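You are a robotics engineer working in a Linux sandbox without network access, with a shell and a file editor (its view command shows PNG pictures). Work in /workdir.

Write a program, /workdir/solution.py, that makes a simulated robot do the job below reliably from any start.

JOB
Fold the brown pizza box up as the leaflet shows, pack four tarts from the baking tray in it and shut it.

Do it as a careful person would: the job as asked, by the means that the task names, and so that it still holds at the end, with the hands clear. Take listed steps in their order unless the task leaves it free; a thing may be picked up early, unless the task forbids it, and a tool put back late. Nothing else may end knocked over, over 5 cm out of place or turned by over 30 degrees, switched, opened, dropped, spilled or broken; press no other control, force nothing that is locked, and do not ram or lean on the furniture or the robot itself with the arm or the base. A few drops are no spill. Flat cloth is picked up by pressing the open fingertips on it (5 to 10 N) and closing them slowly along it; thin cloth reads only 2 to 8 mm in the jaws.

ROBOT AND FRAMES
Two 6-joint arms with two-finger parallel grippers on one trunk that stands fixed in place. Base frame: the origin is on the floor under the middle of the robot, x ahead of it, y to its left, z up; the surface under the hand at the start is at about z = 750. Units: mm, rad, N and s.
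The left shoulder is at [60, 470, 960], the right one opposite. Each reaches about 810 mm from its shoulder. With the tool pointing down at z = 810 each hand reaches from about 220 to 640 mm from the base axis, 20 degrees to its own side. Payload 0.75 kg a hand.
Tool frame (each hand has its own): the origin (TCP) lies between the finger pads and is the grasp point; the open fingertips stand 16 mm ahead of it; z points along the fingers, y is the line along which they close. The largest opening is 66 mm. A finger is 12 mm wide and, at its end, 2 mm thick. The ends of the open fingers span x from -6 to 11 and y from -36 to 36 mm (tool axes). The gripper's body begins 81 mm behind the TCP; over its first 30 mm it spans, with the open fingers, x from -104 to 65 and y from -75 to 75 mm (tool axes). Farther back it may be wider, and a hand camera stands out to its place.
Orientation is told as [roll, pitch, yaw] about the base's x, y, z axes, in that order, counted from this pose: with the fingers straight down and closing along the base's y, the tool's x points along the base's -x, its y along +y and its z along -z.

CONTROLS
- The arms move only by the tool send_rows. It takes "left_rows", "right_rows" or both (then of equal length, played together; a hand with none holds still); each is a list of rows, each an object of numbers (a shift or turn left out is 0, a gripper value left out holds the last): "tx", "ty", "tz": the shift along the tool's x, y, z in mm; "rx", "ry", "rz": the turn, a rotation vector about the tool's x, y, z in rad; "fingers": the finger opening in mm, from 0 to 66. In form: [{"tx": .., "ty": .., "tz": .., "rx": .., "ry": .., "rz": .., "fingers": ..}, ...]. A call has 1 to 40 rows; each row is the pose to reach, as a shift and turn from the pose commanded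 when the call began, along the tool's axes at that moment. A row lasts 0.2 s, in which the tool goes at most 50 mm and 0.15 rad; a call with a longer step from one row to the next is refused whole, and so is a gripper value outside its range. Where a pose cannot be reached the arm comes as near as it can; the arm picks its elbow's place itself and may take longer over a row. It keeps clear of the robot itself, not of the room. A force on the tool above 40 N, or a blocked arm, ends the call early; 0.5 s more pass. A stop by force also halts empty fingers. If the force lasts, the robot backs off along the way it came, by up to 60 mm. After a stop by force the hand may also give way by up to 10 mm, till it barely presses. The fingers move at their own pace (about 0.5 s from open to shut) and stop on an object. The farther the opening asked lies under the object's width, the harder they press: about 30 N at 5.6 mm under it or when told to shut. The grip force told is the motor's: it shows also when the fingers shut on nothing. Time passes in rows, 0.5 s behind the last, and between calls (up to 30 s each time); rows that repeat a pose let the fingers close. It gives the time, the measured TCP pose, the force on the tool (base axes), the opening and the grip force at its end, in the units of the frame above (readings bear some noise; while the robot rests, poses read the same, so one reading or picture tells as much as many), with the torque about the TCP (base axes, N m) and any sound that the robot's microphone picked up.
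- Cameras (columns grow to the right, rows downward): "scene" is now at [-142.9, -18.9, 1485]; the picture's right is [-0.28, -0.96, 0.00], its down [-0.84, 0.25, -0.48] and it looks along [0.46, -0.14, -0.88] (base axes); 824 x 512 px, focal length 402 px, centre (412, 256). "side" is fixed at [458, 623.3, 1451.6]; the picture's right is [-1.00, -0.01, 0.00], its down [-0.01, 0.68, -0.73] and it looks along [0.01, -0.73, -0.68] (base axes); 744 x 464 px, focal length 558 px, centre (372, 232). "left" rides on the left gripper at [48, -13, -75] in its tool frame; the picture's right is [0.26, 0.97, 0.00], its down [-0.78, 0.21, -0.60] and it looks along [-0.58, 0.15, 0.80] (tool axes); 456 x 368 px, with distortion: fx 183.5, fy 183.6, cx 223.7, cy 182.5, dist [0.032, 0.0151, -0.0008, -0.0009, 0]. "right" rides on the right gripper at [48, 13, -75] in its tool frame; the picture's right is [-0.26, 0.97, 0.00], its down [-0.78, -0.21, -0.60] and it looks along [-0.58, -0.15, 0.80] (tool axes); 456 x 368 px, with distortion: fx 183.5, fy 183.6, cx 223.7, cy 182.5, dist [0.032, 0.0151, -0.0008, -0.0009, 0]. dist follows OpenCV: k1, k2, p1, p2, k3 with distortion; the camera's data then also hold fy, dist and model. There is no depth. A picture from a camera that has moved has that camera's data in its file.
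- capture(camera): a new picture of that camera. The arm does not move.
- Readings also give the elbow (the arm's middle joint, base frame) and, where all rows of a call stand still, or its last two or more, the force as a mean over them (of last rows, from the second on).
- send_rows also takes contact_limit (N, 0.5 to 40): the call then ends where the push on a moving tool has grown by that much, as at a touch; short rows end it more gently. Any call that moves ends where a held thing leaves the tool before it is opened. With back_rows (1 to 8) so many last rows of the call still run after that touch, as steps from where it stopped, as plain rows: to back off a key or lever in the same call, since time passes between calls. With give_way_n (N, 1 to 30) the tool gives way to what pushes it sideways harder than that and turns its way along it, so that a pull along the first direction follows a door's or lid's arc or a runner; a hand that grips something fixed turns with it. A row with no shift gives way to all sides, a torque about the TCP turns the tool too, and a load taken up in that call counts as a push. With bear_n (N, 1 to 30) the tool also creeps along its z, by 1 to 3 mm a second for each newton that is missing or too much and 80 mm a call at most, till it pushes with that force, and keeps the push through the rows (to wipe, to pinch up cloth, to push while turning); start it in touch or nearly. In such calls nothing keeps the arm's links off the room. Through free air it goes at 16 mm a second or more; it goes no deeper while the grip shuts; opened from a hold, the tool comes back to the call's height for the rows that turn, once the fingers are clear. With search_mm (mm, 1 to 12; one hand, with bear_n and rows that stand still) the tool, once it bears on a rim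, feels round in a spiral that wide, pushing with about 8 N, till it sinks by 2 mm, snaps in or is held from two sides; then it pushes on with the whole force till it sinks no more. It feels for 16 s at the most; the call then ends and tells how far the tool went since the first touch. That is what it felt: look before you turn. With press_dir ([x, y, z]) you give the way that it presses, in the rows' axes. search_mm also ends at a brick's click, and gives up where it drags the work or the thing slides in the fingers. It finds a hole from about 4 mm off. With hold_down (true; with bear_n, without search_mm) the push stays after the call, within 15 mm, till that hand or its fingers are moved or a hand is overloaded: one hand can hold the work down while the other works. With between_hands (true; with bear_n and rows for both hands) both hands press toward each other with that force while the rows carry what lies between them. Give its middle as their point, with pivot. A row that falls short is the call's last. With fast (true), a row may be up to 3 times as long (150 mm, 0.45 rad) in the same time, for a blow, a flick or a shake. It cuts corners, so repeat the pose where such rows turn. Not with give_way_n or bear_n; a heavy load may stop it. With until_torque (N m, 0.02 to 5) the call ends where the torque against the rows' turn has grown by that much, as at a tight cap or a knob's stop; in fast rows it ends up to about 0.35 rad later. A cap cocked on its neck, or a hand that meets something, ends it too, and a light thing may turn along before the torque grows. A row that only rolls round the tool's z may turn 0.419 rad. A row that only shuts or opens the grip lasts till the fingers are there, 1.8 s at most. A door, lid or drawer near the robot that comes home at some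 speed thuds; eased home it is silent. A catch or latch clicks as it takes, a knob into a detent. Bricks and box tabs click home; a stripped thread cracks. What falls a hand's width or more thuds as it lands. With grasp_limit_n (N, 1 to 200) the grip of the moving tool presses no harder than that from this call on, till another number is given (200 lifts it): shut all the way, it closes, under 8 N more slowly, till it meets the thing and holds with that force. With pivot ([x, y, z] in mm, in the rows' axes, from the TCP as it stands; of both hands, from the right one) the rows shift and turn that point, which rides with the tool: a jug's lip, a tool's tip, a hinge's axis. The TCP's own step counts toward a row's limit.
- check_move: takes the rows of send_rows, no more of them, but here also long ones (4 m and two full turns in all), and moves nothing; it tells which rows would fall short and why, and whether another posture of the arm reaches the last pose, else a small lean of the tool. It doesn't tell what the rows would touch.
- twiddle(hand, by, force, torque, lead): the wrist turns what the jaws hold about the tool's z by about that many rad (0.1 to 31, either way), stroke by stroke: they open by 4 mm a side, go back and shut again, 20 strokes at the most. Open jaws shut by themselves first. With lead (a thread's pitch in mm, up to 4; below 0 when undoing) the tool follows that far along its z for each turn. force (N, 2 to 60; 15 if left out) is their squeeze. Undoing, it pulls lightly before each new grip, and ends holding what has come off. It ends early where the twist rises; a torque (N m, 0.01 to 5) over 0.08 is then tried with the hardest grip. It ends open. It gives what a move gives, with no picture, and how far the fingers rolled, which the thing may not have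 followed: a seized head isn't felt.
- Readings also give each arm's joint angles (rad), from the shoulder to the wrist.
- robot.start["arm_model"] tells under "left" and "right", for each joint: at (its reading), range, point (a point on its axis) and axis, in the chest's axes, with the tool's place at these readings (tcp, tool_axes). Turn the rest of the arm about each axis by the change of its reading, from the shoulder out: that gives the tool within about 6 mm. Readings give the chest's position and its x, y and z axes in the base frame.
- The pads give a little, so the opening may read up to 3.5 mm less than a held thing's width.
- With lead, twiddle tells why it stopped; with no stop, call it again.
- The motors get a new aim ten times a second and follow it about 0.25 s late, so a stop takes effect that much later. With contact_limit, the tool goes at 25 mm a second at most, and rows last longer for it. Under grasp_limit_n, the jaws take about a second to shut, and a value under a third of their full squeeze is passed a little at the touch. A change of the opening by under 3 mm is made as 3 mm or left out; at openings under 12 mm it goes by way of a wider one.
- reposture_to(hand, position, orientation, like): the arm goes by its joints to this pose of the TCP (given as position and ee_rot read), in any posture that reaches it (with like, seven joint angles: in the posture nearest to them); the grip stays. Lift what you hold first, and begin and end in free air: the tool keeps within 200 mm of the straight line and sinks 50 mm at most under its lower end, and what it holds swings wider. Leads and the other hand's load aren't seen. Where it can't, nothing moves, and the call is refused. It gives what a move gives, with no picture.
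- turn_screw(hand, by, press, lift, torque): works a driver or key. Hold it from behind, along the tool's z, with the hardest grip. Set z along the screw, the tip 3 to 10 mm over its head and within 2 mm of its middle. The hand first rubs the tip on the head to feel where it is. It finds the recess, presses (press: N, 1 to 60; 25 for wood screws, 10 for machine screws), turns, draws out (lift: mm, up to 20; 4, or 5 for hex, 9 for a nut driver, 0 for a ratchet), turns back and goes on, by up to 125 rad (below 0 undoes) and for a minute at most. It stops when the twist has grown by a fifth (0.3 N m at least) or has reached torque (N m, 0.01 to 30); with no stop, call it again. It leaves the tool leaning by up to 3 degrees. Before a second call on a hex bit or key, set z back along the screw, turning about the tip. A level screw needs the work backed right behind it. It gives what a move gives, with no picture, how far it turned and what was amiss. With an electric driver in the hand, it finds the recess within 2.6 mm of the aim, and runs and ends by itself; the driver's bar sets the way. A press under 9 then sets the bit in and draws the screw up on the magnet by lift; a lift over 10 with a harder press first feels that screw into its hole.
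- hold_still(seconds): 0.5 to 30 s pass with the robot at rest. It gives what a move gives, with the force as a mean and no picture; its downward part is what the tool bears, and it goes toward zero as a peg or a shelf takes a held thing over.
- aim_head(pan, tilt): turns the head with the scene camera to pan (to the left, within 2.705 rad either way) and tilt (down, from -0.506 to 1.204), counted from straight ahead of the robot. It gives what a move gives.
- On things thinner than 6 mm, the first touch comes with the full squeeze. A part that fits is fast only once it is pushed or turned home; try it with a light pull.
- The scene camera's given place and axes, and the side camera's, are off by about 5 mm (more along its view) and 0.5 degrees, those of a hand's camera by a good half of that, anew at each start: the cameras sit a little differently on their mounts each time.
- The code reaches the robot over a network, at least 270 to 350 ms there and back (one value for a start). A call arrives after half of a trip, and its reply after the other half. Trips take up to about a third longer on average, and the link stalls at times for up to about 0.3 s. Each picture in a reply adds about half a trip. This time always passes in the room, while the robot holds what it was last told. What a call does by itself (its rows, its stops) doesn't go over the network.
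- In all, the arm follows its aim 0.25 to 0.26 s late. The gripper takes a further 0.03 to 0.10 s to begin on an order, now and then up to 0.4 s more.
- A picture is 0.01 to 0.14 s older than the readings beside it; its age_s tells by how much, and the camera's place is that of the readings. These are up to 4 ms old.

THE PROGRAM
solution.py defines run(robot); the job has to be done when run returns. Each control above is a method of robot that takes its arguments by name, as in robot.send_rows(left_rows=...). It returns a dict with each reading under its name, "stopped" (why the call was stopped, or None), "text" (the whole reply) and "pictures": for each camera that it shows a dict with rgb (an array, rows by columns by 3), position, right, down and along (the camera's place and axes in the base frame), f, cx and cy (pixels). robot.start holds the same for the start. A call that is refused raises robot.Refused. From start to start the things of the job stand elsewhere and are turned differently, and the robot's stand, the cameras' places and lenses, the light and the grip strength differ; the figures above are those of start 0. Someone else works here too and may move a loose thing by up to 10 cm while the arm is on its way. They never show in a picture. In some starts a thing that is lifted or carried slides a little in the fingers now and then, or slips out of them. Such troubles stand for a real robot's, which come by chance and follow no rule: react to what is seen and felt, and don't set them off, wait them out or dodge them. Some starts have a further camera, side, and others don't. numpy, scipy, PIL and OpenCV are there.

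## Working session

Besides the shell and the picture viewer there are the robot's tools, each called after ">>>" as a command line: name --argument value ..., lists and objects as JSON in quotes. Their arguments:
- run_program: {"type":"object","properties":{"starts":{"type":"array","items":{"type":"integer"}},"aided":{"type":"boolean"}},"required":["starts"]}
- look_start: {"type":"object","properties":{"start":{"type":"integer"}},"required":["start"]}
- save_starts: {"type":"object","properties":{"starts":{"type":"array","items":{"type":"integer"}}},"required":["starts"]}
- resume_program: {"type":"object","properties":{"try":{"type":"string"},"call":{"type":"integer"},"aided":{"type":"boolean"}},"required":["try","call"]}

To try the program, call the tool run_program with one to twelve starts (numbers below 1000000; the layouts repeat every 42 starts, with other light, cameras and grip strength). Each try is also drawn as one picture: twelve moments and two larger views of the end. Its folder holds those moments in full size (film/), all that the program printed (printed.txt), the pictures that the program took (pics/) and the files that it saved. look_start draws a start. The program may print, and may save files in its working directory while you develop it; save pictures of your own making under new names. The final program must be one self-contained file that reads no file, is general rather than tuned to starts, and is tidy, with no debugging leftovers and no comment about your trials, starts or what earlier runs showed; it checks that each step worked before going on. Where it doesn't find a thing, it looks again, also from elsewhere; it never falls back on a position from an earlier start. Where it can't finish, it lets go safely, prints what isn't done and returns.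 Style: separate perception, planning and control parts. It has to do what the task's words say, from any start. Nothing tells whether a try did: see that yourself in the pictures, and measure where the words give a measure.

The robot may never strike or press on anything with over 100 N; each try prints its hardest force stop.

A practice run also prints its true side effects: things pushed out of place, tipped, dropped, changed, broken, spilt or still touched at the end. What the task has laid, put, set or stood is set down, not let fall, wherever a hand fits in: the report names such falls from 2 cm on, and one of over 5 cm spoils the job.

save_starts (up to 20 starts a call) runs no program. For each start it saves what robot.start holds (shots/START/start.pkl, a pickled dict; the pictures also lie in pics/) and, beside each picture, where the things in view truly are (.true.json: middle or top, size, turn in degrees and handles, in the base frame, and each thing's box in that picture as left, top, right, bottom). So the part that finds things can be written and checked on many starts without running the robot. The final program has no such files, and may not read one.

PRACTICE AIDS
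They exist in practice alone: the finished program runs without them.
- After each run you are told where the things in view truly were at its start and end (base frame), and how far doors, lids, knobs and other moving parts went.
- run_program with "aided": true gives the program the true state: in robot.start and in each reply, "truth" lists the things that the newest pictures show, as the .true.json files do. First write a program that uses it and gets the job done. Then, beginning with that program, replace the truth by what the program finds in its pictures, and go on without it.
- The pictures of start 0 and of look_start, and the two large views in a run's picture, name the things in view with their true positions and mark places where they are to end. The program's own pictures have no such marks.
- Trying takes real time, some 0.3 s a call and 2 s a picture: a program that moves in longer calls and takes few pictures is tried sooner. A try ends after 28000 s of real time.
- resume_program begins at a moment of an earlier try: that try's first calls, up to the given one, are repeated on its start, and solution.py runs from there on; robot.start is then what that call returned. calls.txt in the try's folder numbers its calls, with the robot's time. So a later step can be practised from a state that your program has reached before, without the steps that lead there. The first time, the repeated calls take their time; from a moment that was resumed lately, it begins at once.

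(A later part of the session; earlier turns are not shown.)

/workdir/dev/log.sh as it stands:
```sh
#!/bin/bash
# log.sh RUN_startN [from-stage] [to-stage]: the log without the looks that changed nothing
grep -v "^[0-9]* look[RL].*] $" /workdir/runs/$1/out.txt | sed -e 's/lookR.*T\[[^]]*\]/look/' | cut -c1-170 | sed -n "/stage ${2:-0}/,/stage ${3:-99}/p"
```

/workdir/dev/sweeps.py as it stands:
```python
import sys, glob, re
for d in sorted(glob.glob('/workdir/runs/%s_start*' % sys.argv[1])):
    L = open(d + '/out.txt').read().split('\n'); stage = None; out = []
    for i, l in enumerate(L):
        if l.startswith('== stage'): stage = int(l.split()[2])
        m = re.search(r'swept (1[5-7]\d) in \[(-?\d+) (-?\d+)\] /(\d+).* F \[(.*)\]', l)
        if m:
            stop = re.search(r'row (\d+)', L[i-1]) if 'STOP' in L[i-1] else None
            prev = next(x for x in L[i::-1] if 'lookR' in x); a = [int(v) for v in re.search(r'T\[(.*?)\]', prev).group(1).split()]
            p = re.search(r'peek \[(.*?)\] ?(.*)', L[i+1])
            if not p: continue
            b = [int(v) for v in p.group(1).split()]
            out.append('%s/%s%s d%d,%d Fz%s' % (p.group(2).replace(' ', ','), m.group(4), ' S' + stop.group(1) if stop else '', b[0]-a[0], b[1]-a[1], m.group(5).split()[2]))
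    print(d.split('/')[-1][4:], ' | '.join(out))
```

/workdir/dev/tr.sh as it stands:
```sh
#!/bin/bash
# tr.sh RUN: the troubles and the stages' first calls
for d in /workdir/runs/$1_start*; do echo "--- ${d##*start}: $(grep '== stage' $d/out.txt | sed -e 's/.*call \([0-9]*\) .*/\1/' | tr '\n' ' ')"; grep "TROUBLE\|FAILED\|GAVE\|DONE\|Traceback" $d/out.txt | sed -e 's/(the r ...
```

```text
truly, at the start (base frame, mm): brown pizza box middle [415.0, -205.0, 751.0], turned 157.0 degrees; tart middle [436.0, 130.0, 764.0], turned -126.0 degrees; brown pizza box inside top [414.0, -206.0, 753.0], turned 157.0 degrees; tart middle [427.0, 47.0, 764.0], turned -176.0 degrees; tart middle [511.0, 38.0, 764.0], turned 84.0 degrees; tart middle [519.0, 122.0, 764.0], turned 134.0 degrees; baking tray middle [473.0, 84.0, 754.0], turned 84.0 degrees; brown pizza box right front ear middle [360.0, -53.0, 751.0], turned to -0.0 degrees (shut 90.0, open 0.0); brown pizza box back wall middle [369.0, -311.0, 751.0], turned to -0.0 degrees (shut 90.0, open 0.0); brown pizza box right side middle [313.0, -161.0, 751.0], turned to -0.0 degrees (shut 90.0, open 0.0); brown pizza box right back ear middle [268.0, -267.0, 751.0], turned to 0.0 degrees (shut 90.0, open 0.0); brown pizza box inner wall middle [482.0, -48.0, 751.0], turned to 0.0 degrees (shut 90.0, open 0.0); brown pizza box left side middle [517.0, -248.0, 751.0], turned to -0.0 degrees (shut 90.0, open 0.0); brown pizza box wall top middle [471.0, -73.0, 751.0], turned to -0.0 degrees (shut 90.0, open 0.0); brown pizza box left back ear middle [471.0, -354.0, 751.0], turned to 0.0 degrees (shut 90.0, open 0.0); brown pizza box front wall middle [461.0, -98.0, 751.0], turned to -0.0 degrees (shut 90.0, open 0.0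)
truly, at the end (base frame, mm): brown pizza box middle [369.0, -174.0, 751.0], turned 179.0 degrees; tart middle [341.0, -197.0, 763.0], turned 132.0 degrees; brown pizza box inside top [369.0, -176.0, 753.0], turned 179.0 degrees; tart middle [394.0, -195.0, 763.0], turned 115.0 degrees; tart middle [403.0, -135.0, 763.0], turned 174.0 degrees; tart middle [340.0, -136.0, 763.0], turned 69.0 degrees; red towel middle [416.0, 390.0, 771.0], its own corners [[446.0, 441.0, 751.0], [460.0, 327.0, 751.0], [414.0, 352.0, 787.0], [389.0, 496.0, 751.0]], 27% lying open; brown pizza box right back ear middle [309.0, -262.0, 776.0], turned to 89.4 degrees (shut 90.0, open 0.0); brown pizza box back wall middle [368.0, -267.0, 776.0], turned to 87.5 degrees (shut 90.0, open 0.0); brown pizza box left back ear middle [428.0, -263.0, 776.0], turned to 89.8 degrees (shut 90.0, open 0.0); baking tray middle [473.0, 84.0, 754.0], turned 84.0 degrees
truly, parts that move: brown pizza box right front ear turns from 90 (shut) to 0 (open) degrees: -0 at the start, -11 to 144.2 on the way, 89.6 at the end; brown pizza box back wall turns from 90 (shut) to 0 (open) degrees: -0 at the start, -3 to 91.2 on the way, 87.5 at the end; brown pizza box right side turns from 90 (shut) to 0 (open) degrees: -0 at the start, -0 to 139.8 on the way, 89.8 at the end; brown pizza box right back ear turns from 90 (shut) to 0 (open) degrees: 0 at the start, -10.9 to 146.1 on the way, 89.4 at the end; brown pizza box inner wall turns from 90 (shut) to 0 (open) degrees: 0 at the start, 0 to 155 on the way, 102.2 at the end; brown pizza box left side turns from 90 (shut) to 0 (open) degrees: -0 at the start, -0 to 137.5 on the way, 89.6 at the end; brown pizza box wall top turns from 90 (shut) to 0 (open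) degrees: -0 at the start, -0 to 95 on the way, 76.7 at the end; brown pizza box left back ear turns from 90 (shut) to 0 (open) degrees: 0 at the start, -4.5 to 138.4 on the way, 89.8 at the end

start 48: the program ran to its end; ended at 1596 s after 693 calls; force stops 0; side effects: none; picture: runs/078_start48/film.png
truly, at the start (base frame, mm): brown pizza box middle [366.0, -313.0, 751.0], turned 168.0 degrees; tart middle [309.0, 50.0, 764.0], turned -118.0 degrees; brown pizza box inside top [366.0, -314.0, 753.0], turned 168.0 degrees; tart middle [396.0, -31.0, 764.0], turned 92.0 degrees; tart middle [393.0, 53.0, 764.0], turned 142.0 degrees; tart middle [312.0, -34.0, 764.0], turned -168.0 degrees; baking tray middle [352.0, 10.0, 754.0], turned 92.0 degrees; brown pizza box left side middle [474.0, -335.0, 751.0], turned to 0.0 degrees (shut 90.0, open 0.0); brown pizza box front wall middle [389.0, -199.0, 751.0], turned to -0.0 degrees (shut 90.0, open 0.0); brown pizza box wall top middle [395.0, -172.0, 751.0], turned to -0.0 degrees (shut 90.0, open 0.0); brown pizza box left front ear middle [498.0, -220.0, 751.0], turned to -0.0 degrees (shut 90.0, open 0.0); brown pizza box inner wall middle [400.0, -146.0, 751.0], turned to 0.0 degrees (shut 90.0, open 0.0); brown pizza box right side middle [258.0, -290.0, 751.0], turned to 0.0 degrees (shut 90.0, open 0.0); brown pizza box back wall middle [343.0, -426.0, 751.0], turned to -0.0 degrees (shut 90.0, open 0.0); brown pizza box right front ear middle [281.0, -175.0, 751.0], turned to -0.0 degrees (shut 90.0, open 0.0); brown pizza box left back ear middle [451.0, -448.0, 751.0], turned to 0.0 degrees (shut 90.0, open 0.0)
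truly, at the end (base frame, mm): brown pizza box middle [358.0, -245.0, 751.0], turned 179.0 degrees; tart middle [327.0, -272.0, 763.0], turned 176.0 degrees; brown pizza box inside top [358.0, -246.0, 753.0], turned 179.0 degrees; tart middle [388.0, -274.0, 763.0], turned 173.0 degrees; tart middle [389.0, -210.0, 763.0], turned -139.0 degrees; tart middle [328.0, -207.0, 763.0], turned 133.0 degrees; red towel middle [366.0, 340.0, 771.0], its own corners [[396.0, 391.0, 751.0], [410.0, 277.0, 751.0], [364.0, 302.0, 787.0], [339.0, 446.0, 751.0]], 27% lying open; brown pizza box right back ear middle [297.0, -332.0, 775.0], turned to 89.4 degrees (shut 90.0, open 0.0); brown pizza box back wall middle [357.0, -337.0, 776.0], turned to 87.5 degrees (shut 90.0, open 0.0); brown pizza box left back ear middle [417.0, -334.0, 776.0], turned to 89.5 degrees (shut 90.0, open 0.0); brown pizza box lid middle [358.0, -252.0, 796.0], turned to 94.7 degrees (shut 90.0, open 0.0); brown pizza box right lid wing middle [275.0, -248.0, 777.0], turned to 87.8 degrees (shut 90.0, open 0.0); brown pizza box right side middle [272.0, -244.0, 776.0], turned to 89.9 degrees (shut 90.0, open 0.0)
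truly, parts that move: brown pizza box left side turns from 90 (shut) to 0 (open) degrees: 0 at the start, 0 to 137.7 on the way, 89.6 at the end; brown pizza box front wall turns from 90 (shut) to 0 (open) degrees: -0 at the start, -0.2 to 90.6 on the way, 89.4 at the end; brown pizza box wall top turns from 90 (shut) to 0 (open) degrees: -0 at the start, -0.1 to 95 on the way, 87.2 at the end; brown pizza box left front ear turns from 90 (shut) to 0 (open) degrees: -0 at the start, -4.5 to 148.8 on the way, 89.6 at the end; brown pizza box inner wall turns from 90 (shut) to 0 (open) degrees: 0 at the start, -0.2 to 155.1 on the way, 92.8 at the end; brown pizza box right side turns from 90 (shut) to 0 (open) degrees: 0 at the start, 0 to 146.3 on the way, 89.9 at the end; brown pizza box back wall turns from 90 (shut) to 0 (open) degrees: -0 at the start, -0.3 to 90.5 on the way, 87.5 at the end; brown pizza box right front ear turns from 90 (shut) to 0 (open) degrees: -0 at the start, -27.9 to 143.4 on the way, 89.6 at the end

start 49: the program ran to its end; ended at 1600 s after 743 calls; force stops 0; side effects: none; picture: runs/078_start49/film.png
truly, at the start (base frame, mm): brown pizza box middle [450.0, -149.0, 751.0], turned 143.0 degrees; tart middle [453.0, 93.0, 764.0], turned -78.0 degrees; brown pizza box inside top [449.0, -151.0, 753.0], turned 143.0 degrees; tart middle [450.0, 177.0, 764.0], turned -178.0 degrees; tart middle [366.0, 173.0, 764.0], turned -128.0 degrees; tart middle [369.0, 89.0, 764.0], turned -28.0 degrees; brown pizza box right side middle [361.0, -83.0, 751.0], turned to 0.0 degrees (shut 90.0, open 0.0); baking tray middle [409.0, 133.0, 754.0], turned -178.0 degrees; brown pizza box right back ear middle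 [293.0, -176.0, 751.0], turned to 0.0 degrees (shut 90.0, open 0.0); brown pizza box back wall middle [381.0, -242.0, 751.0], turned to -0.0 degrees (shut 90.0, open 0.0); brown pizza box right front ear middle [432.0, 11.0, 751.0], turned to -0.0 degrees (shut 90.0, open 0.0); brown pizza box right lid wing middle [233.0, -274.0, 751.0], turned to 0.0 degrees (shut 90.0, open 0.0); brown pizza box front wall middle [519.0, -57.0, 751.0], turned to -0.0 degrees (shut 90.0, open 0.0); brown pizza box lid middle [315.0, -331.0, 751.0], turned to -0.0 degrees (shut 90.0, open 0.0); brown pizza box wall top middle [536.0, -35.0, 751.0], turned to -0.0 degrees (shut 90.0, open 0.0); brown pizza box left side middle [539.0, -215.0, 751.0], turned to -0.0 degrees (shut 90.0, open 0.0)
truly, at the end (base frame, mm): brown pizza box middle [362.0, -200.0, 751.0], turned 178.0 degrees; tart middle [331.0, -224.0, 763.0], turned -45.0 degrees; brown pizza box inside top [362.0, -202.0, 753.0], turned 178.0 degrees; tart middle [386.0, -226.0, 763.0], turned -13.0 degrees; tart middle [397.0, -165.0, 763.0], turned -152.0 degrees; tart middle [335.0, -158.0, 763.0], turned 150.0 degrees; red towel middle [416.0, 440.0, 771.0], its own corners [[446.0, 491.0, 751.0], [460.0, 377.0, 751.0], [414.0, 402.0, 787.0], [389.0, 546.0, 751.0]], 27% lying open; baking tray middle [409.0, 133.0, 754.0], turned -178.0 degrees; brown pizza box right back ear middle [299.0, -286.0, 775.0], turned to 89.4 degrees (shut 90.0, open 0.0); brown pizza box back wall middle [358.0, -292.0, 776.0], turned to 87.5 degrees (shut 90.0, open 0.0); brown pizza box left back ear middle [418.0, -291.0, 776.0], turned to 89.5 degrees (shut 90.0, open 0.0)
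truly, parts that move: brown pizza box right side turns from 90 (shut) to 0 (open) degrees: 0 at the start, 0 to 140.2 on the way, 89.9 at the end; brown pizza box right back ear turns from 90 (shut) to 0 (open) degrees: 0 at the start, -8.8 to 147.7 on the way, 89.4 at the end; brown pizza box back wall turns from 90 (shut) to 0 (open) degrees: -0 at the start, -2 to 91 on the way, 87.5 at the end; brown pizza box right front ear turns from 90 (shut) to 0 (open) degrees: -0 at the start, -8.5 to 143.4 on the way, 89.6 at the end; brown pizza box right lid wing turns from 90 (shut) to 0 (open) degrees: 0 at the start, 0 to 150.2 on the way, 87.8 at the end; brown pizza box front wall turns from 90 (shut) to 0 (open) degrees: -0 at the start, -0.3 to 90.6 on the way, 89.4 at the end; brown pizza box lid turns from 90 (shut) to 0 (open) degrees: -0 at the start, -1.2 to 94.7 on the way, 94.7 at the end; brown pizza box wall top turns from 90 (shut) to 0 (open) degrees: -0 at the start, -0 to 95.1 on the way, 85.6 at the end

start 51: the program ran to its end; ended at 1579 s after 680 calls; force stops 0; side effects: none; picture: runs/078_start51/film.png
truly, at the start (base frame, mm): brown pizza box middle [323.0, -151.0, 751.0], turned -171.0 degrees; tart middle [384.0, 175.0, 764.0], turned 116.0 degrees; brown pizza box inside top [323.0, -153.0, 753.0], turned -171.0 degrees; tart middle [407.0, 95.0, 764.0], turned 16.0 degrees; tart middle [465.0, 198.0, 764.0], turned 166.0 degrees; tart middle [488.0, 118.0, 764.0], turned 66.0 degrees; baking tray middle [436.0, 146.0, 754.0], turned 16.0 degrees; brown pizza box front wall middle [304.0, -37.0, 751.0], turned to -0.0 degrees (shut 90.0, open 0.0); brown pizza box left side middle [432.0, -133.0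, 751.0], turned to 0.0 degrees (shut 90.0, open 0.0); brown pizza box wall top middle [299.0, -10.0, 751.0], turned to -0.0 degrees (shut 90.0, open 0.0); brown pizza box inner wall middle [295.0, 16.0, 751.0], turned to 0.0 degrees (shut 90.0, open 0.0); brown pizza box left front ear middle [413.0, -18.0, 751.0], turned to -0.0 degrees (shut 90.0, open 0.0); brown pizza box right side middle [213.0, -169.0, 751.0], turned to 0.0 degrees (shut 90.0, open 0.0); brown pizza box back wall middle [341.0, -266.0, 751.0], turned to -0.0 degrees (shut 90.0, open 0.0); square bowl middle [657.0, 359.0, 921.0], turned -101.0 degrees; brown pizza box left back ear middle [450.0, -247.0, 751.0], turned to 0.0 degrees (shut 90.0, open 0.0)
truly, at the end (base frame, mm): brown pizza box middle [356.0, -198.0, 751.0], turned 179.0 degrees; tart middle [327.0, -222.0, 763.0], turned -5.0 degrees; brown pizza box inside top [356.0, -200.0, 753.0], turned 179.0 degrees; tart middle [382.0, -226.0, 763.0], turned -179.0 degrees; tart middle [388.0, -160.0, 763.0], turned 37.0 degrees; tart middle [326.0, -161.0, 763.0], turned 132.0 degrees; red towel middle [316.0, 490.0, 771.0], its own corners [[346.0, 541.0, 751.0], [360.0, 427.0, 751.0], [314.0, 452.0, 787.0], [289.0, 596.0, 751.0]], 27% lying open; square bowl middle [657.0, 359.0, 921.0], turned -101.0 degrees; baking tray middle [438.0, 147.0, 754.0], turned 17.0 degrees; brown pizza box right back ear middle [295.0, -285.0, 775.0], turned to 89.4 degrees (shut 90.0, open 0.0); brown pizza box back wall middle [355.0, -291.0, 776.0], turned to 87.5 degrees (shut 90.0, open 0.0); square bowl middle [704.0, 481.0, 922.0], turned -119.0 degrees; brown pizza box left back ear middle [414.0, -287.0, 776.0], turned to 89.5 degrees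 (shut 90.0, open 0.0)
truly, parts that move: brown pizza box front wall turns from 90 (shut) to 0 (open) degrees: -0 at the start, -0.3 to 90.6 on the way, 89.4 at the end; brown pizza box left side turns from 90 (shut) to 0 (open) degrees: 0 at the start, 0 to 138.9 on the way, 89.5 at the end; brown pizza box wall top turns from 90 (shut) to 0 (open) degrees: -0 at the start, -0.1 to 95.2 on the way, 88.3 at the end; brown pizza box inner wall turns from 90 (shut) to 0 (open) degrees: 0 at the start, 0 to 145 on the way, 90.9 at the end; brown pizza box left front ear turns from 90 (shut) to 0 (open) degrees: -0 at the start, -6.5 to 145 on the way, 89.6 at the end; brown pizza box right side turns from 90 (shut) to 0 (open) degrees: 0 at the start, 0 to 143.6 on the way, 90.1 at the end; brown pizza box back wall turns from 90 (shut) to 0 (open) degrees: -0 at the start, -4 to 90.5 on the way, 87.5 at the end; brown pizza box left back ear turns from 90 (shut) to 0 (open) degrees: 0 at the start, -6.6 to 143.5 on the way, 89.5 at the end

start 52: the program ran to its end; ended at 1673 s after 753 calls; force stops 0; side effects: none; picture: runs/078_start52/film.png
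truly, at the start (base frame, mm): brown pizza box middle [418.0, -247.0, 751.0], turned -162.0 degrees; tart middle [488.0, 103.0, 764.0], turned -111.0 degrees; brown pizza box inside top [418.0, -248.0, 753.0], turned -162.0 degrees; tart middle [584.0, 33.0, 764.0], turned 99.0 degrees; tart middle [571.0, 116.0, 764.0], turned 149.0 degrees; tart middle [501.0, 20.0, 764.0], turned -161.0 degrees; brown pizza box right side middle [312.0, -281.0, 751.0], turned to 0.0 degrees (shut 90.0, open 0.0); brown pizza box front wall middle [382.0, -137.0, 751.0], turned to -0.0 degrees (shut 90.0, open 0.0); brown pizza box back wall middle [453.0, -357.0, 751.0], turned to -0.0 degrees (shut 90.0, open 0.0); brown pizza box wall top middle [374.0, -110.0, 751.0], turned to -0.0 degrees (shut 90.0, open 0.0); brown pizza box right front ear middle [277.0, -169.0, 751.0], turned to -0.0 degrees (shut 90.0, open 0.0); brown pizza box left side middle [523.0, -213.0, 751.0], turned to 0.0 degrees (shut 90.0, open 0.0); brown pizza box right back ear middle [348.0, -390.0, 751.0], turned to 0.0 degrees (shut 90.0, open 0.0); brown pizza box inner wall middle [366.0, -85.0, 751.0], turned to 0.0 degrees (shut 90.0, open 0.0); brown pizza box left front ear middle [487.0, -101.0, 751.0], turned to -0.0 degrees (shut 90.0, open 0.0); brown pizza box left back ear middle [558.0, -323.0, 751.0], turned to 0.0 degrees (shut 90.0, open 0.0)
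truly, at the end (base frame, mm): brown pizza box middle [381.0, -209.0, 751.0], turned 179.0 degrees; tart middle [352.0, -234.0, 763.0], turned 176.0 degrees; brown pizza box inside top [381.0, -211.0, 753.0], turned 179.0 degrees; tart middle [416.0, -240.0, 763.0], turned -57.0 degrees; tart middle [414.0, -173.0, 763.0], turned 72.0 degrees; tart middle [354.0, -171.0, 763.0], turned 117.0 degrees; red towel middle [416.0, 390.0, 771.0], its own corners [[446.0, 441.0, 751.0], [460.0, 327.0, 751.0], [414.0, 352.0, 787.0], [389.0, 496.0, 751.0]], 27% lying open; brown pizza box right back ear middle [321.0, -296.0, 775.0], turned to 89.4 degrees (shut 90.0, open 0.0); brown pizza box back wall middle [380.0, -301.0, 776.0], turned to 87.5 degrees (shut 90.0, open 0.0); brown pizza box left back ear middle [440.0, -298.0, 776.0], turned to 89.6 degrees (shut 90.0, open 0.0); brown pizza box lid middle [381.0, -216.0, 796.0], turned to 94.7 degrees (shut 90.0, open 0.0); brown pizza box right lid wing middle [299.0, -212.0, 777.0], turned to 87.8 degrees (shut 90.0, open 0.0)
truly, parts that move: brown pizza box right side turns from 90 (shut) to 0 (open) degrees: 0 at the start, 0 to 142.5 on the way, 89.9 at the end; brown pizza box front wall turns from 90 (shut) to 0 (open) degrees: -0 at the start, -0.2 to 90.6 on the way, 89.6 at the end; brown pizza box back wall turns from 90 (shut) to 0 (open) degrees: -0 at the start, -1.9 to 90.4 on the way, 87.5 at the end; brown pizza box wall top turns from 90 (shut) to 0 (open) degrees: -0 at the start, -0 to 95.1 on the way, 76.7 at the end; brown pizza box right front ear turns from 90 (shut) to 0 (open) degrees: -0 at the start, -17.8 to 139.6 on the way, 89.6 at the end; brown pizza box left side turns from 90 (shut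) to 0 (open) degrees: 0 at the start, 0 to 140 on the way, 89.6 at the end; brown pizza box right back ear turns from 90 (shut) to 0 (open) degrees: 0 at the start, -17.8 to 137.7 on the way, 89.4 at the end; brown pizza box inner wall turns from 90 (shut) to 0 (open) degrees: 0 at the start, 0 to 155.6 on the way, 102.8 at the end

start 53: the program ran to its end; ended at 1674 s after 765 calls; force stops 1, the hardest at 40 N; side effects: none; picture: runs/078_start53/film.png
truly, at the start (base frame, mm): brown pizza box middle [421.0, -241.0, 751.0], turned 148.0 degrees; tart middle [582.0, 196.0, 764.0], turned 14.0 degrees; brown pizza box inside top [420.0, -243.0, 753.0], turned 148.0 degrees; tart middle [498.0, 189.0, 764.0], turned -86.0 degrees; tart middle [504.0, 106.0, 764.0], turned -36.0 degrees; tart middle [588.0, 112.0, 764.0], turned 64.0 degrees; brown pizza box right side middle [328.0, -182.0, 751.0], turned to 0.0 degrees (shut 90.0, open 0.0); brown pizza box front wall middle [483.0, -143.0, 751.0], turned to -0.0 degrees (shut 90.0, open 0.0); brown pizza box right front ear middle [391.0, -83.0, 751.0], turned to 0.0 degrees (shut 90.0, open 0.0); brown pizza box back wall middle [359.0, -339.0, 751.0], turned to -0.0 degrees (shut 90.0, open 0.0); brown pizza box wall top middle [498.0, -120.0, 751.0], turned to -0.0 degrees (shut 90.0, open 0.0); brown pizza box right back ear middle [266.0, -279.0, 751.0], turned to 0.0 degrees (shut 90.0, open 0.0); brown pizza box left side middle [515.0, -301.0, 751.0], turned to -0.0 degrees (shut 90.0, open 0.0); brown pizza box inner wall middle [513.0, -98.0, 751.0], turned to -0.0 degrees (shut 90.0, open 0.0); brown pizza box left front ear middle [578.0, -201.0, 751.0], turned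 to -0.0 degrees (shut 90.0, open 0.0); brown pizza box left back ear middle [453.0, -398.0, 751.0], turned to 0.0 degrees (shut 90.0, open 0.0)
truly, at the end (base frame, mm): brown pizza box middle [365.0, -205.0, 751.0], turned 179.0 degrees; tart middle [337.0, -227.0, 763.0], turned -63.0 degrees; tart middle [391.0, -232.0, 763.0], turned 122.0 degrees; tart middle [399.0, -166.0, 763.0], turned -127.0 degrees; tart middle [337.0, -165.0, 763.0], turned -25.0 degrees; red towel middle [416.0, 440.0, 771.0], its own corners [[446.0, 491.0, 751.0], [460.0, 377.0, 751.0], [414.0, 402.0, 787.0], [389.0, 546.0, 751.0]], 27% lying open; brown pizza box right back ear middle [303.0, -292.0, 776.0], turned to 89.4 degrees (shut 90.0, open 0.0); brown pizza box back wall middle [363.0, -298.0, 776.0], turned to 87.4 degrees (shut 90.0, open 0.0); brown pizza box left back ear middle [423.0, -295.0, 776.0], turned to 89.4 degrees (shut 90.0, open 0.0); baking tray middle [543.0, 151.0, 754.0], turned -86.0 degrees
truly, parts that move: brown pizza box right side turns from 90 (shut) to 0 (open) degrees: 0 at the start, 0 to 141 on the way, 89.8 at the end; brown pizza box front wall turns from 90 (shut) to 0 (open) degrees: -0 at the start, -0.2 to 90.6 on the way, 89.5 at the end; brown pizza box right front ear turns from 90 (shut) to 0 (open) degrees: 0 at the start, -13.5 to 141.7 on the way, 89.6 at the end; brown pizza box back wall turns from 90 (shut) to 0 (open) degrees: -0 at the start, -3.8 to 89.9 on the way, 87.4 at the end; brown pizza box wall top turns from 90 (shut) to 0 (open) degrees: -0 at the start, -0.3 to 95.1 on the way, 86.1 at the end; brown pizza box right back ear turns from 90 (shut) to 0 (open) degrees: 0 at the start, -13.5 to 147.5 on the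 way, 89.4 at the end; brown pizza box left side turns from 90 (shut) to 0 (open) degrees: -0 at the start, -0 to 137.5 on the way, 89.3 at the end; brown pizza box inner wall turns from 90 (shut) to 0 (open) degrees: -0 at the start, -0.5 to 155.4 on the way, 93.9 at the end

start 54: the program ran to its end; ended at 1662 s after 747 calls; force stops 2, the hardest at 43 N; side effects: none; picture: runs/078_start54/film.png
truly, at the start (base frame, mm): brown pizza box middle [434.0, -283.0, 751.0], turned 175.0 degrees; tart middle [408.0, 77.0, 764.0], turned -11.0 degrees; brown pizza box inside top [433.0, -284.0, 753.0], turned 175.0 degrees; tart middle [329.0, 107.0, 764.0], turned -111.0 degrees; tart middle [377.0, -2.0, 764.0], turned 39.0 degrees; tart middle [299.0, 29.0, 764.0], turned -61.0 degrees; baking tray middle [353.0, 53.0, 754.0], turned -111.0 degrees; brown pizza box back wall middle [424.0, -398.0, 751.0], turned to -0.0 degrees (shut 90.0, open 0.0); brown pizza box right back ear middle [314.0, -388.0, 751.0], turned to 0.0 degrees (shut 90.0, open 0.0); brown pizza box right side middle [323.0, -273.0, 751.0], turned to 0.0 degrees (shut 90.0, open 0.0); brown pizza box left back ear middle [534.0, -406.0, 751.0], turned to 0.0 degrees (shut 90.0, open 0.0); brown pizza box left side middle [544.0, -292.0, 751.0], turned to 0.0 degrees (shut 90.0, open 0.0); brown pizza box lid middle [415.0, -508.0, 751.0], turned to 0.0 degrees (shut 90.0, open 0.0); brown pizza box inner wall middle [448.0, -113.0, 751.0], turned to 0.0 degrees (shut 90.0, open 0.0); brown pizza box front wall middle [443.0, -167.0, 751.0], turned to -0.0 degrees (shut 90.0, open 0.0); brown pizza box right lid wing middle [314.0, -503.0, 751.0], turned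 to 0.0 degrees (shut 90.0, open 0.0)
truly, at the end (base frame, mm): brown pizza box middle [364.0, -221.0, 751.0], turned -179.0 degrees; tart middle [336.0, -245.0, 763.0], turned -79.0 degrees; brown pizza box inside top [364.0, -223.0, 753.0], turned -179.0 degrees; tart middle [394.0, -247.0, 763.0], turned 117.0 degrees; tart middle [396.0, -183.0, 763.0], turned -143.0 degrees; tart middle [334.0, -182.0, 763.0], turned -48.0 degrees; red towel middle [366.0, 390.0, 771.0], its own corners [[396.0, 441.0, 751.0], [410.0, 327.0, 751.0], [364.0, 352.0, 787.0], [339.0, 496.0, 751.0]], 27% lying open; brown pizza box right back ear middle [307.0, -311.0, 776.0], turned to 89.4 degrees (shut 90.0, open 0.0); brown pizza box back wall middle [367.0, -314.0, 776.0], turned to 87.5 degrees (shut 90.0, open 0.0); brown pizza box left back ear middle [426.0, -308.0, 776.0], turned to 89.5 degrees (shut 90.0, open 0.0); brown pizza box lid middle [365.0, -228.0, 796.0], turned to 94.7 degrees (shut 90.0, open 0.0); brown pizza box right lid wing middle [282.0, -228.0, 777.0], turned to 87.8 degrees (shut 90.0, open 0.0); brown pizza box right side middle [278.0, -223.0, 776.0], turned to 89.6 degrees (shut 90.0, open 0.0); baking tray middle [357.0, 50.0, 754.0], turned -110.0 degrees
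truly, parts that move: brown pizza box back wall turns from 90 (shut) to 0 (open) degrees: -0 at the start, -1.4 to 90.5 on the way, 87.5 at the end; brown pizza box right back ear turns from 90 (shut) to 0 (open) degrees: 0 at the start, -27.7 to 145.6 on the way, 89.4 at the end; brown pizza box right side turns from 90 (shut) to 0 (open) degrees: 0 at the start, 0 to 146.1 on the way, 89.6 at the end; brown pizza box left back ear turns from 90 (shut) to 0 (open) degrees: 0 at the start, -7.2 to 147.8 on the way, 89.5 at the end; brown pizza box left side turns from 90 (shut) to 0 (open) degrees: 0 at the start, 0 to 139.4 on the way, 89.6 at the end; brown pizza box lid turns from 90 (shut) to 0 (open) degrees: 0 at the start, -1.3 to 94.7 on the way, 94.7 at the end; brown pizza box inner wall turns from 90 (shut) to 0 (open) degrees: 0 at the start, 0 to 154.6 on the way, 98.5 at the end; brown pizza box front wall turns from 90 (shut) to 0 (open) degrees: -0 at the start, -0.6 to 90.6 on the way, 89.5 at the end

start 55: the program ran to its end; ended at 1806 s after 833 calls; force stops 1, the hardest at 40 N; side effects: none; picture: runs/078_start55/film.png
truly, at the start (base frame, mm): brown pizza box middle [357.0, -168.0, 751.0], turned 160.0 degrees; tart middle [405.0, 185.0, 764.0], turned -109.0 degrees; brown pizza box inside top [357.0, -169.0, 753.0], turned 160.0 degrees; tart middle [484.0, 158.0, 764.0], turned -9.0 degrees; tart middle [378.0, 106.0, 764.0], turned -59.0 degrees; tart middle [457.0, 79.0, 764.0], turned 41.0 degrees; brown pizza box right side middle [253.0, -129.0, 751.0], turned to 0.0 degrees (shut 90.0, open 0.0); baking tray middle [431.0, 132.0, 754.0], turned -109.0 degrees; brown pizza box front wall middle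 [397.0, -59.0, 751.0], turned to -0.0 degrees (shut 90.0, open 0.0); brown pizza box right front ear middle [294.0, -19.0, 751.0], turned to -0.0 degrees (shut 90.0, open 0.0); brown pizza box wall top middle [407.0, -33.0, 751.0], turned to -0.0 degrees (shut 90.0, open 0.0); brown pizza box inner wall middle [416.0, -8.0, 751.0], turned to -0.0 degrees (shut 90.0, open 0.0); brown pizza box back wall middle [317.0, -276.0, 751.0], turned to -0.0 degrees (shut 90.0, open 0.0); brown pizza box left side middle [461.0, -206.0, 751.0], turned to 0.0 degrees (shut 90.0, open 0.0); brown pizza box right back ear middle [214.0, -238.0, 751.0], turned to 0.0 degrees (shut 90.0, open 0.0); brown pizza box left front ear middle [502.0, -96.0, 751.0], turned to -0.0 degrees (shut 90.0, open 0.0)
truly, at the end (base frame, mm): brown pizza box middle [348.0, -189.0, 751.0], turned -180.0 degrees; tart middle [319.0, -212.0, 763.0], turned -76.0 degrees; brown pizza box inside top [348.0, -191.0, 753.0], turned -180.0 degrees; tart middle [373.0, -213.0, 763.0], turned 110.0 degrees; tart middle [379.0, -152.0, 763.0], turned -136.0 degrees; tart middle [316.0, -150.0, 763.0], turned -38.0 degrees; red towel middle [316.0, 490.0, 771.0], its own corners [[346.0, 541.0, 751.0], [360.0, 427.0, 751.0], [314.0, 452.0, 787.0], [289.0, 596.0, 751.0]], 27% lying open; baking tray middle [431.0, 132.0, 754.0], turned -109.0 degrees; brown pizza box right back ear middle [289.0, -278.0, 775.0], turned to 89.4 degrees (shut 90.0, open 0.0); brown pizza box back wall middle [348.0, -282.0, 776.0], turned to 87.9 degrees (shut 90.0, open 0.0); brown pizza box left back ear middle [408.0, -277.0, 776.0], turned to 89.8 degrees (shut 90.0, open 0.0)
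truly, parts that move: brown pizza box right side turns from 90 (shut) to 0 (open) degrees: 0 at the start, 0 to 142.7 on the way, 89.9 at the end; brown pizza box front wall turns from 90 (shut) to 0 (open) degrees: -0 at the start, -0.2 to 90.6 on the way, 89.4 at the end; brown pizza box right front ear turns from 90 (shut) to 0 (open) degrees: -0 at the start, -13.8 to 149.1 on the way, 89.6 at the end; brown pizza box wall top turns from 90 (shut) to 0 (open) degrees: -0 at the start, -0 to 95.1 on the way, 86.1 at the end; brown pizza box inner wall turns from 90 (shut) to 0 (open) degrees: -0 at the start, -0.6 to 155.2 on the way, 93.3 at the end; brown pizza box back wall turns from 90 (shut) to 0 (open) degrees: -0 at the start, -1.9 to 90.5 on the way, 87.9 at the end; brown pizza box left side turns from 90 (shut) to 0 (open) degrees: 0 at the start, 0 to 135.4 on the way, 89.5 at the end; brown pizza box right back ear turns from 90 (shut) to 0 (open) degrees: 0 at the start, -14.1 to 143.8 on the way, 89.4 at the end

start 57: the program ran to its end; ended at 1625 s after 694 calls; force stops 1, the hardest at 40 N; side effects: none; picture: runs/078_start57/film.png
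truly, at the start (base frame, mm): brown pizza box middle [439.0, -242.0, 751.0], turned 161.0 degrees; tart middle [420.0, 64.0, 764.0], turned -43.0 degrees; brown pizza box inside top [438.0, -244.0, 753.0], turned 161.0 degrees; tart middle [477.0, 125.0, 764.0], turned 57.0 degrees; tart middle [538.0, 68.0, 764.0], turned 107.0 degrees; tart middle [481.0, 7.0, 764.0], turned 7.0 degrees; brown pizza box back wall middle [400.0, -351.0, 751.0], turned to -0.0 degrees (shut 90.0, open 0.0); brown pizza box left side middle [543.0, -279.0, 751.0], turned to 0.0 degrees (shut 90.0, open 0.0); brown pizza box left back ear middle [504.0, -388.0, 751.0], turned to 0.0 degrees (shut 90.0, open 0.0); brown pizza box right side middle [334.0, -205.0, 751.0], turned to 0.0 degrees (shut 90.0, open 0.0); brown pizza box front wall middle [477.0, -133.0, 751.0], turned to -0.0 degrees (shut 90.0, open 0.0); brown pizza box right back ear middle [296.0, -314.0, 751.0], turned to 0.0 degrees (shut 90.0, open 0.0); box leaflet middle [702.0, -311.0, 883.0], turned -97.0 degrees; brown pizza box left front ear middle [582.0, -168.0, 751.0], turned to -0.0 degrees (shut 90.0, open 0.0); brown pizza box wall top middle [486.0, -107.0, 751.0], turned to -0.0 degrees (shut 90.0, open 0.0); brown pizza box lid middle [363.0, -456.0, 751.0], turned to 0.0 degrees (shut 90.0, open 0.0)
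truly, at the end (base frame, mm): brown pizza box middle [363.0, -208.0, 751.0], turned 178.0 degrees; tart middle [334.0, -233.0, 763.0], turned -14.0 degrees; brown pizza box inside top [363.0, -209.0, 753.0], turned 178.0 degrees; tart middle [391.0, -234.0, 763.0], turned 29.0 degrees; tart middle [398.0, -172.0, 763.0], turned 78.0 degrees; tart middle [336.0, -171.0, 763.0], turned 28.0 degrees; red towel middle [366.0, 390.0, 771.0], its own corners [[396.0, 441.0, 751.0], [410.0, 327.0, 751.0], [364.0, 352.0, 787.0], [339.0, 496.0, 751.0]], 27% lying open; brown pizza box right back ear middle [301.0, -294.0, 776.0], turned to 89.4 degrees (shut 90.0, open 0.0); brown pizza box back wall middle [360.0, -300.0, 776.0], turned to 87.4 degrees (shut 90.0, open 0.0); brown pizza box left back ear middle [420.0, -298.0, 776.0], turned to 89.5 degrees (shut 90.0, open 0.0); brown pizza box lid middle [363.0, -215.0, 797.0], turned to 94.2 degrees (shut 90.0, open 0.0)
truly, parts that move: brown pizza box back wall turns from 90 (shut) to 0 (open) degrees: -0 at the start, -0.6 to 90 on the way, 87.4 at the end; brown pizza box left side turns from 90 (shut) to 0 (open) degrees: 0 at the start, 0 to 137.5 on the way, 89.5 at the end; brown pizza box left back ear turns from 90 (shut) to 0 (open) degrees: 0 at the start, -4.4 to 140.9 on the way, 89.5 at the end; brown pizza box right side turns from 90 (shut) to 0 (open) degrees: 0 at the start, 0 to 144 on the way, 89.7 at the end; brown pizza box front wall turns from 90 (shut) to 0 (open) degrees: -0 at the start, -0.6 to 90.6 on the way, 89.4 at the end; brown pizza box right back ear turns from 90 (shut) to 0 (open) degrees: 0 at the start, -22 to 148.8 on the way, 89.4 at the end; brown pizza box left front ear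 turns from 90 (shut) to 0 (open) degrees: -0 at the start, -4.3 to 147.6 on the way, 89.6 at the end; brown pizza box wall top turns from 90 (shut) to 0 (open) degrees: -0 at the start, -0 to 95.1 on the way, 86 at the end
```

```bash
cd /workdir; dev/tr.sh 078; python3 dev/sweeps.py 078 | grep -E " S[0-9]"
```

```text
--- 42: 0 14 222 262 376 449 462 531 651 
136 TROUBLE the right arm was row 10  at 40 N  prise < crease < fold_sides
== DONE call 688 t1592
--- 44: 0 12 181 233 347 439 452 560 680 
504 TROUBLE the box is not where it was expected look < look < hover < twist_tab < fold_lid
== DONE call 717 t1643
--- 45: 0 14 209 261 379 530 554 623 745 
147 TROUBLE the right arm was row 10  at 40 N  prise < crease < fold_sides
== DONE call 782 t1719
--- 47: 0 12 154 224 339 416 440 510 630 
== DONE call 667 t1553
--- 48: 0 14 201 251 400 478 491 560 649 
162 TROUBLE the box is not where it was expected look < look < hover < overview < crease < fold_sides
618 TROUBLE a tart is not where it was seen pick < hand_over < pack_tarts
== DONE call 686 t1596
--- 49: 0 12 163 195 336 491 515 584 704 
== DONE call 741 t1599
--- 51: 0 14 211 245 368 440 453 522 642 
== DONE call 679 t1578
--- 52: 0 14 237 275 403 476 503 573 713 
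625 TROUBLE a tart is not where it was seen pick < pack < pack_tarts
== DONE call 750 t1672
--- 53: 0 12 181 219 420 499 512 581 725 
35 TROUBLE the right arm was row 3  at 40 N   pinch < crease < fold_sides
665 TROUBLE the fingers missed a tart pick < pack < pack_tarts
== DONE call 762 t1673
--- 54: 0 14 184 236 355 522 535 605 701 
== DONE call 738 t1661
--- 55: 0 12 207 255 426 591 604 674 794 
85 TROUBLE the right arm was row 13  at 40 N  pinch < crease < fold_sides
== DONE call 831 t1806
--- 57: 0 14 200 248 371 450 463 534 654 
90 TROUBLE the right arm was row 13  at 40 N  pinch < crease < fold_sides
== DONE call 691 t1624
start44 ns=122/19 d3,0 Fz19 | nbe=-16,nfe=-16,ns=142/46 d-2,0 Fz20 | fs=100,nbe=-8,nfe=-8/35 S31 d-37,-4 Fz8 | fs=139,nbe=-8,nfe=-8/44 d0,-1 Fz12 | inner=109,top=4/19 S26 d4,-19 Fz3 | inner=155/42 d0,0 Fz13
start48 ns=130/23 d-2,1 Fz25 | nbe=-20,nfe=-20,ns=144/48 d0,1 Fz24 | fs=59,nbe=-12,nfe=-12/20 d-27,-3 Fz10 | fs=120,nbe=-12,nfe=-12/26 d-10,-1 Fz7 | fs=115,nbe=-12,nfe=-12/39 S31 d-22,-4 Fz10 | fs=138,nbe=-12,nfe=-12/44 d-3,-1 Fz9 | inner=120/19 d1,-2 Fz15 | inner=155/40 d0,0 Fz13
start49 ns=138/35 S31 d-1,1 Fz15 | fs=135/30 d-2,-1 Fz11 | fs=139/51 d-1,-1 Fz12 | inner=148/27 d-1,1 Fz20
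start51 ns=107/19 d14,1 Fz23 | ns=118/40 S31 d17,3 Fz5 | nbe=-8,ns=141/45 S31 d3,1 Fz17 | fs=127/19 d-7,-2 Fz7 | fs=139/48 d-1,0 Fz12 | inner=145,top=0/24 d0,1 Fz20
start52 ns=117/20 d6,0 Fz26 | nbe=-14,nfe=-14,ns=142/42 d-2,-1 Fz24 | fs=112/19 d-16,-4 Fz12 | fs=98/40 S31 d-41,-6 Fz9 | fbe=-8,ffe=-7,fs=140/45 d-2,-2 Fz12 | inner=156/32 d0,1 Fz17
start53 ns=136/26 d-1,0 Fz18 | nbe=-12,nfe=-12,ns=140/50 d-1,0 Fz17 | fs=115/19 S26 d-19,-1 Fz5 | fs=138/39 d-3,-1 Fz11 | inner=155/29 d0,1 Fz14
start54 ns=130/23 d0,0 Fz25 | nbe=-20,nfe=-20,ns=144/47 d-1,1 Fz25 | fs=113,nbe=-12,nfe=-12/19 d-16,-4 Fz11 | fs=116,nbe=-12,nfe=-12/40 S31 d-20,-3 Fz4 | fs=139,nbe=-12,nfe=-12/46 d1,0 Fz11 | inner=155,top=1/31 d0,2 Fz18
start55 ns=137/33 d-2,1 Fz20 | nbe=-7,nfe=-7,ns=141/52 d0,0 Fz18 | fs=110/24 d-17,-3 Fz10 | fs=135/40 d1,0 Fz9 | inner=106/29 S30 d1,-19 Fz8 | inner=155/42 d-1,0 Fz15
```

View /workdir/runs/078_start52/film.png

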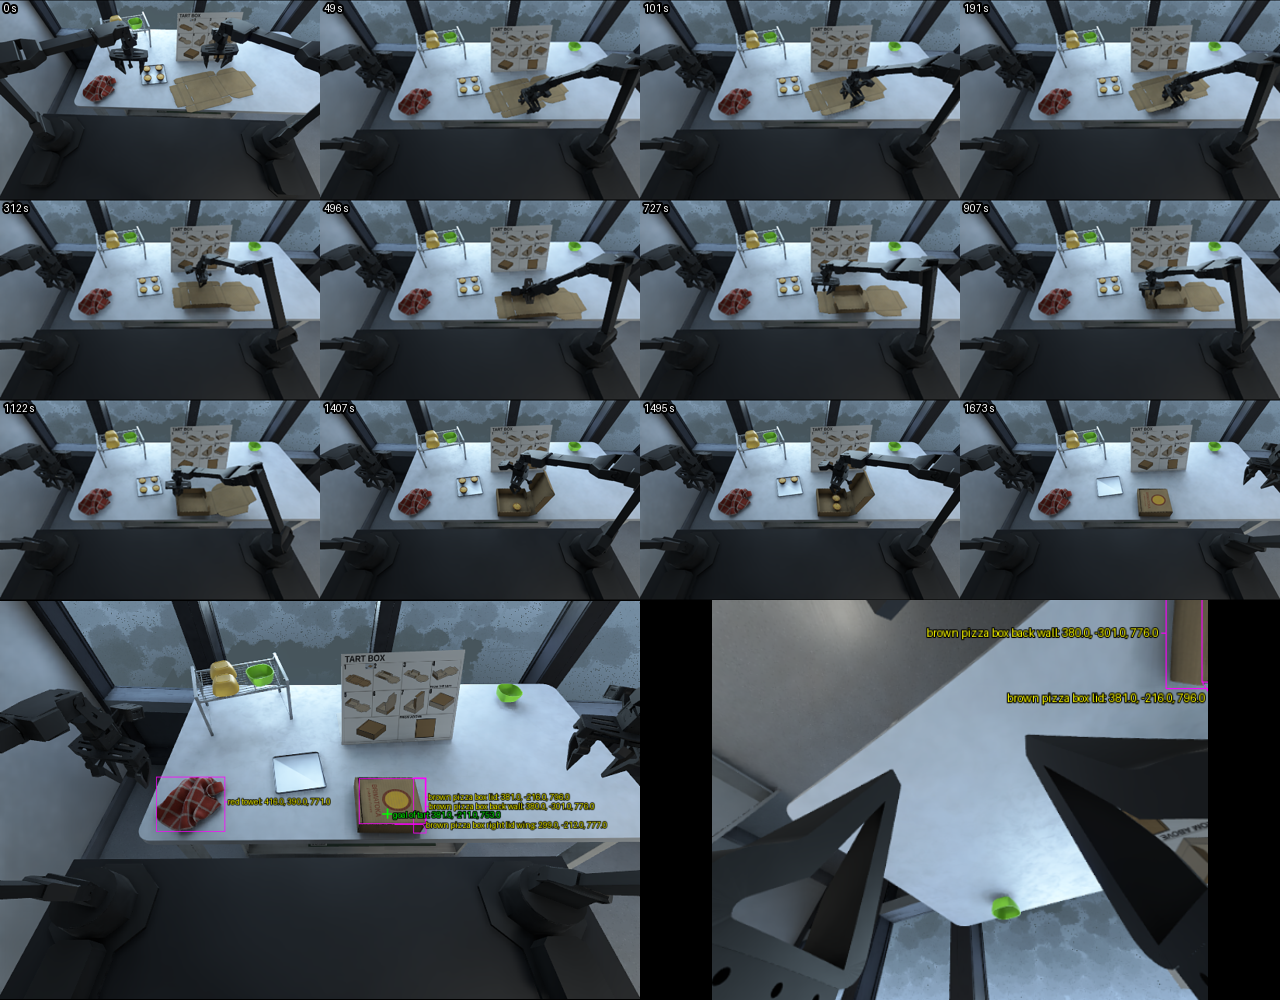

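```bash
cd /workdir && for s in 42 44 45 47 48 49 51 52 53 54 55 57; do echo -n "$s: "; awk '/== stage/{st=$3; printf " |%s", st} /peek/ && st>=4 { if (match($0,/top=[0-9]+/)) {v=substr($0,RSTART+4,RLENGTH-4); if (v!=last) printf " %s", v; last=v} } /TEXT.*click/{printf " CLICK"}' runs/078_start$s/out.txt; echo; done; dev/log.sh 078_start52 4 4 | cut -c1-150 | tail -32
```

```text
42:  |0 |1 |2 |3 |4 5 12 24 31 34 56 52 CLICK 80 95 |5 93 |6 84 |7 |8
44:  |0 |1 |2 |3 |4 1 4 8 9 40 CLICK 80 95 |5 92 |6 90 89 |7 |8 88
45:  |0 |1 |2 |3 |4 2 4 15 21 31 58 48 62 78 36 38 51 52 58 59 CLICK 80 95 |5 88 85 |6 81 |7 |8
47:  |0 |1 |2 |3 |4 1 6 28 34 35 53 44 CLICK 81 95 |5 86 82 |6 77 |7 |8
48:  |0 |1 |2 |3 |4 1 5 18 25 33 59 51 CLICK 81 95 |5 92 |6 90 89 |7 |8 88
49:  |0 |1 |2 |3 |4 1 4 13 20 21 51 45 66 71 34 42 44 46 58 56 CLICK 80 95 |5 92 90 |6 87 86 |7 |8
51:  |0 |1 |2 |3 |4 2 4 20 27 32 46 CLICK 81 95 |5 92 |6 90 89 |7 |8
52:  |0 |1 |2 |3 |4 2 4 14 19 30 57 53 CLICK 81 95 |5 84 79 |6 77 |7 |8
53:  |0 |1 |2 |3 |4 1 3 17 27 33 59 52 CLICK 81 95 |5 90 |6 87 |7 |8
54:  |0 |1 |2 |3 |4 4 6 16 21 32 57 50 62 70 34 43 44 43 57 56 64 CLICK 92 |5 91 |6 82 |7 |8
55:  |0 |1 |2 |3 |4 1 6 10 12 16 48 47 64 72 34 31 49 48 58 57 CLICK 80 95 |5 90 |6 87 |7 |8
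57:  |0 |1 |2 |3 |4 3 8 9 14 17 48 46 CLICK 80 95 |5 89 |6 87 |7 |8 86
672 tart right [380 -42] [379.8 -42.2] T[376 -36 760] [0.49, 0.3]
674 tart right [380 -42] [380.5 -41.3] T[376 -36 760] [0.49, 0.28]
677 gripped tip [-7 167 9] err [0 -1 -0] F [-2 -3 2] w43 g13
684 packed [-28 -25] [33 34] [34 -30] [0.34, 0.29, 0.23, 0.21] T [-29 -25 13] [35 -30 13] [32 35 13] [189 319 14]
688 tart left [570 116] [570.1 116.6] T[571 116 764] [0.2, 0.36]
690 tart left [570 116] [569.3 116.4] T[571 116 764] [0.32]
693 gripped tip [190 313 11] err [2 -2 1] F [0 0 0] w44 g1
701 tart right [378 -28] [377.1 -27.2] T[373 -21 760] [0.49]
703 tart right [378 -26] [377.3 -27.0] T[373 -21 760] [0.49]
706 gripped tip [-12 181 6] err [-0 -1 -3] F [0 1 1] w45 g3
713 packed [-27 -25] [-29 37] [33 34] [35 -30] [0.28, 0.27, 0.22, 0.21, 0.15] T [-29 -25 13] [35 -30 13] [32 35 13] [-28 37 13]
== stage 8 shutting the box call 713 t1596
724 upright tip [-23 -83 51] err [-3 3 2] F [-0 -3 3] w29 g1
725 peek [382 -203 0] back=88 flap=55 lid=58 nbe=90 top=77
727 lowered tip [-24 -65 48] err [-4 1 -3] F [-0 -1 -2] w66 g0
728 peek [381 -203 -1] back=90 flap=55 lid=72 nbe=90 top=77
731 lookL 180/41 s3 [381 -204 -1] z-0 T[381 -203 -1] back=91(90) lid=67(72) nbe=80(90)
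733 bent tip [-20 80 65] err [-0 -0 0] F [-2 5 -0] w3 g0
734 peek [384 -204 -1] back=85 flap=101 lid=76 nbe=89 nw=88 top=77
735 guided tip [-19 78 59] err [0 -2 3] F [1 1 2] w0 g26
736 peek [383 -204 -1] back=85 flap=100 lid=76 nbe=89 nw=88 top=77
737 tucked tip [-24 -68 40] err [-4 -3 -4] F [-0 -2 3] w66 g0
738 peek [381 -209 -1] back=87 flap=89 lid=90 nbe=89 nw=88 top=77
739 harder tip [-24 -68 40] err [-4 -3 -4] F [-0 -1 1] w66 g1
740 peek [381 -209 -1] back=87 flap=89 lid=90 nbe=89 nw=88 top=77
741 left tip [-24 -68 40] err [-4 -3 -4] F [-0 -1 1] w66 g1
742 peek [381 -209 -1] back=87 flap=89 lid=90 nbe=89 nw=88 top=77
743 home tip [-24 -67 38] err [-4 -1 -2] F [-1 -2 7] w66 g0
746 lookL 158/28 s3 [377 -204 -1] z-2 T[381 -209 -1] back=97(88) lid=93(95) flap=92(84) nbe=81(89)
== DONE call 750 t1672
751 peek [381 -209 -1] back=88 lid=95 nbe=89
real 1104 s
```

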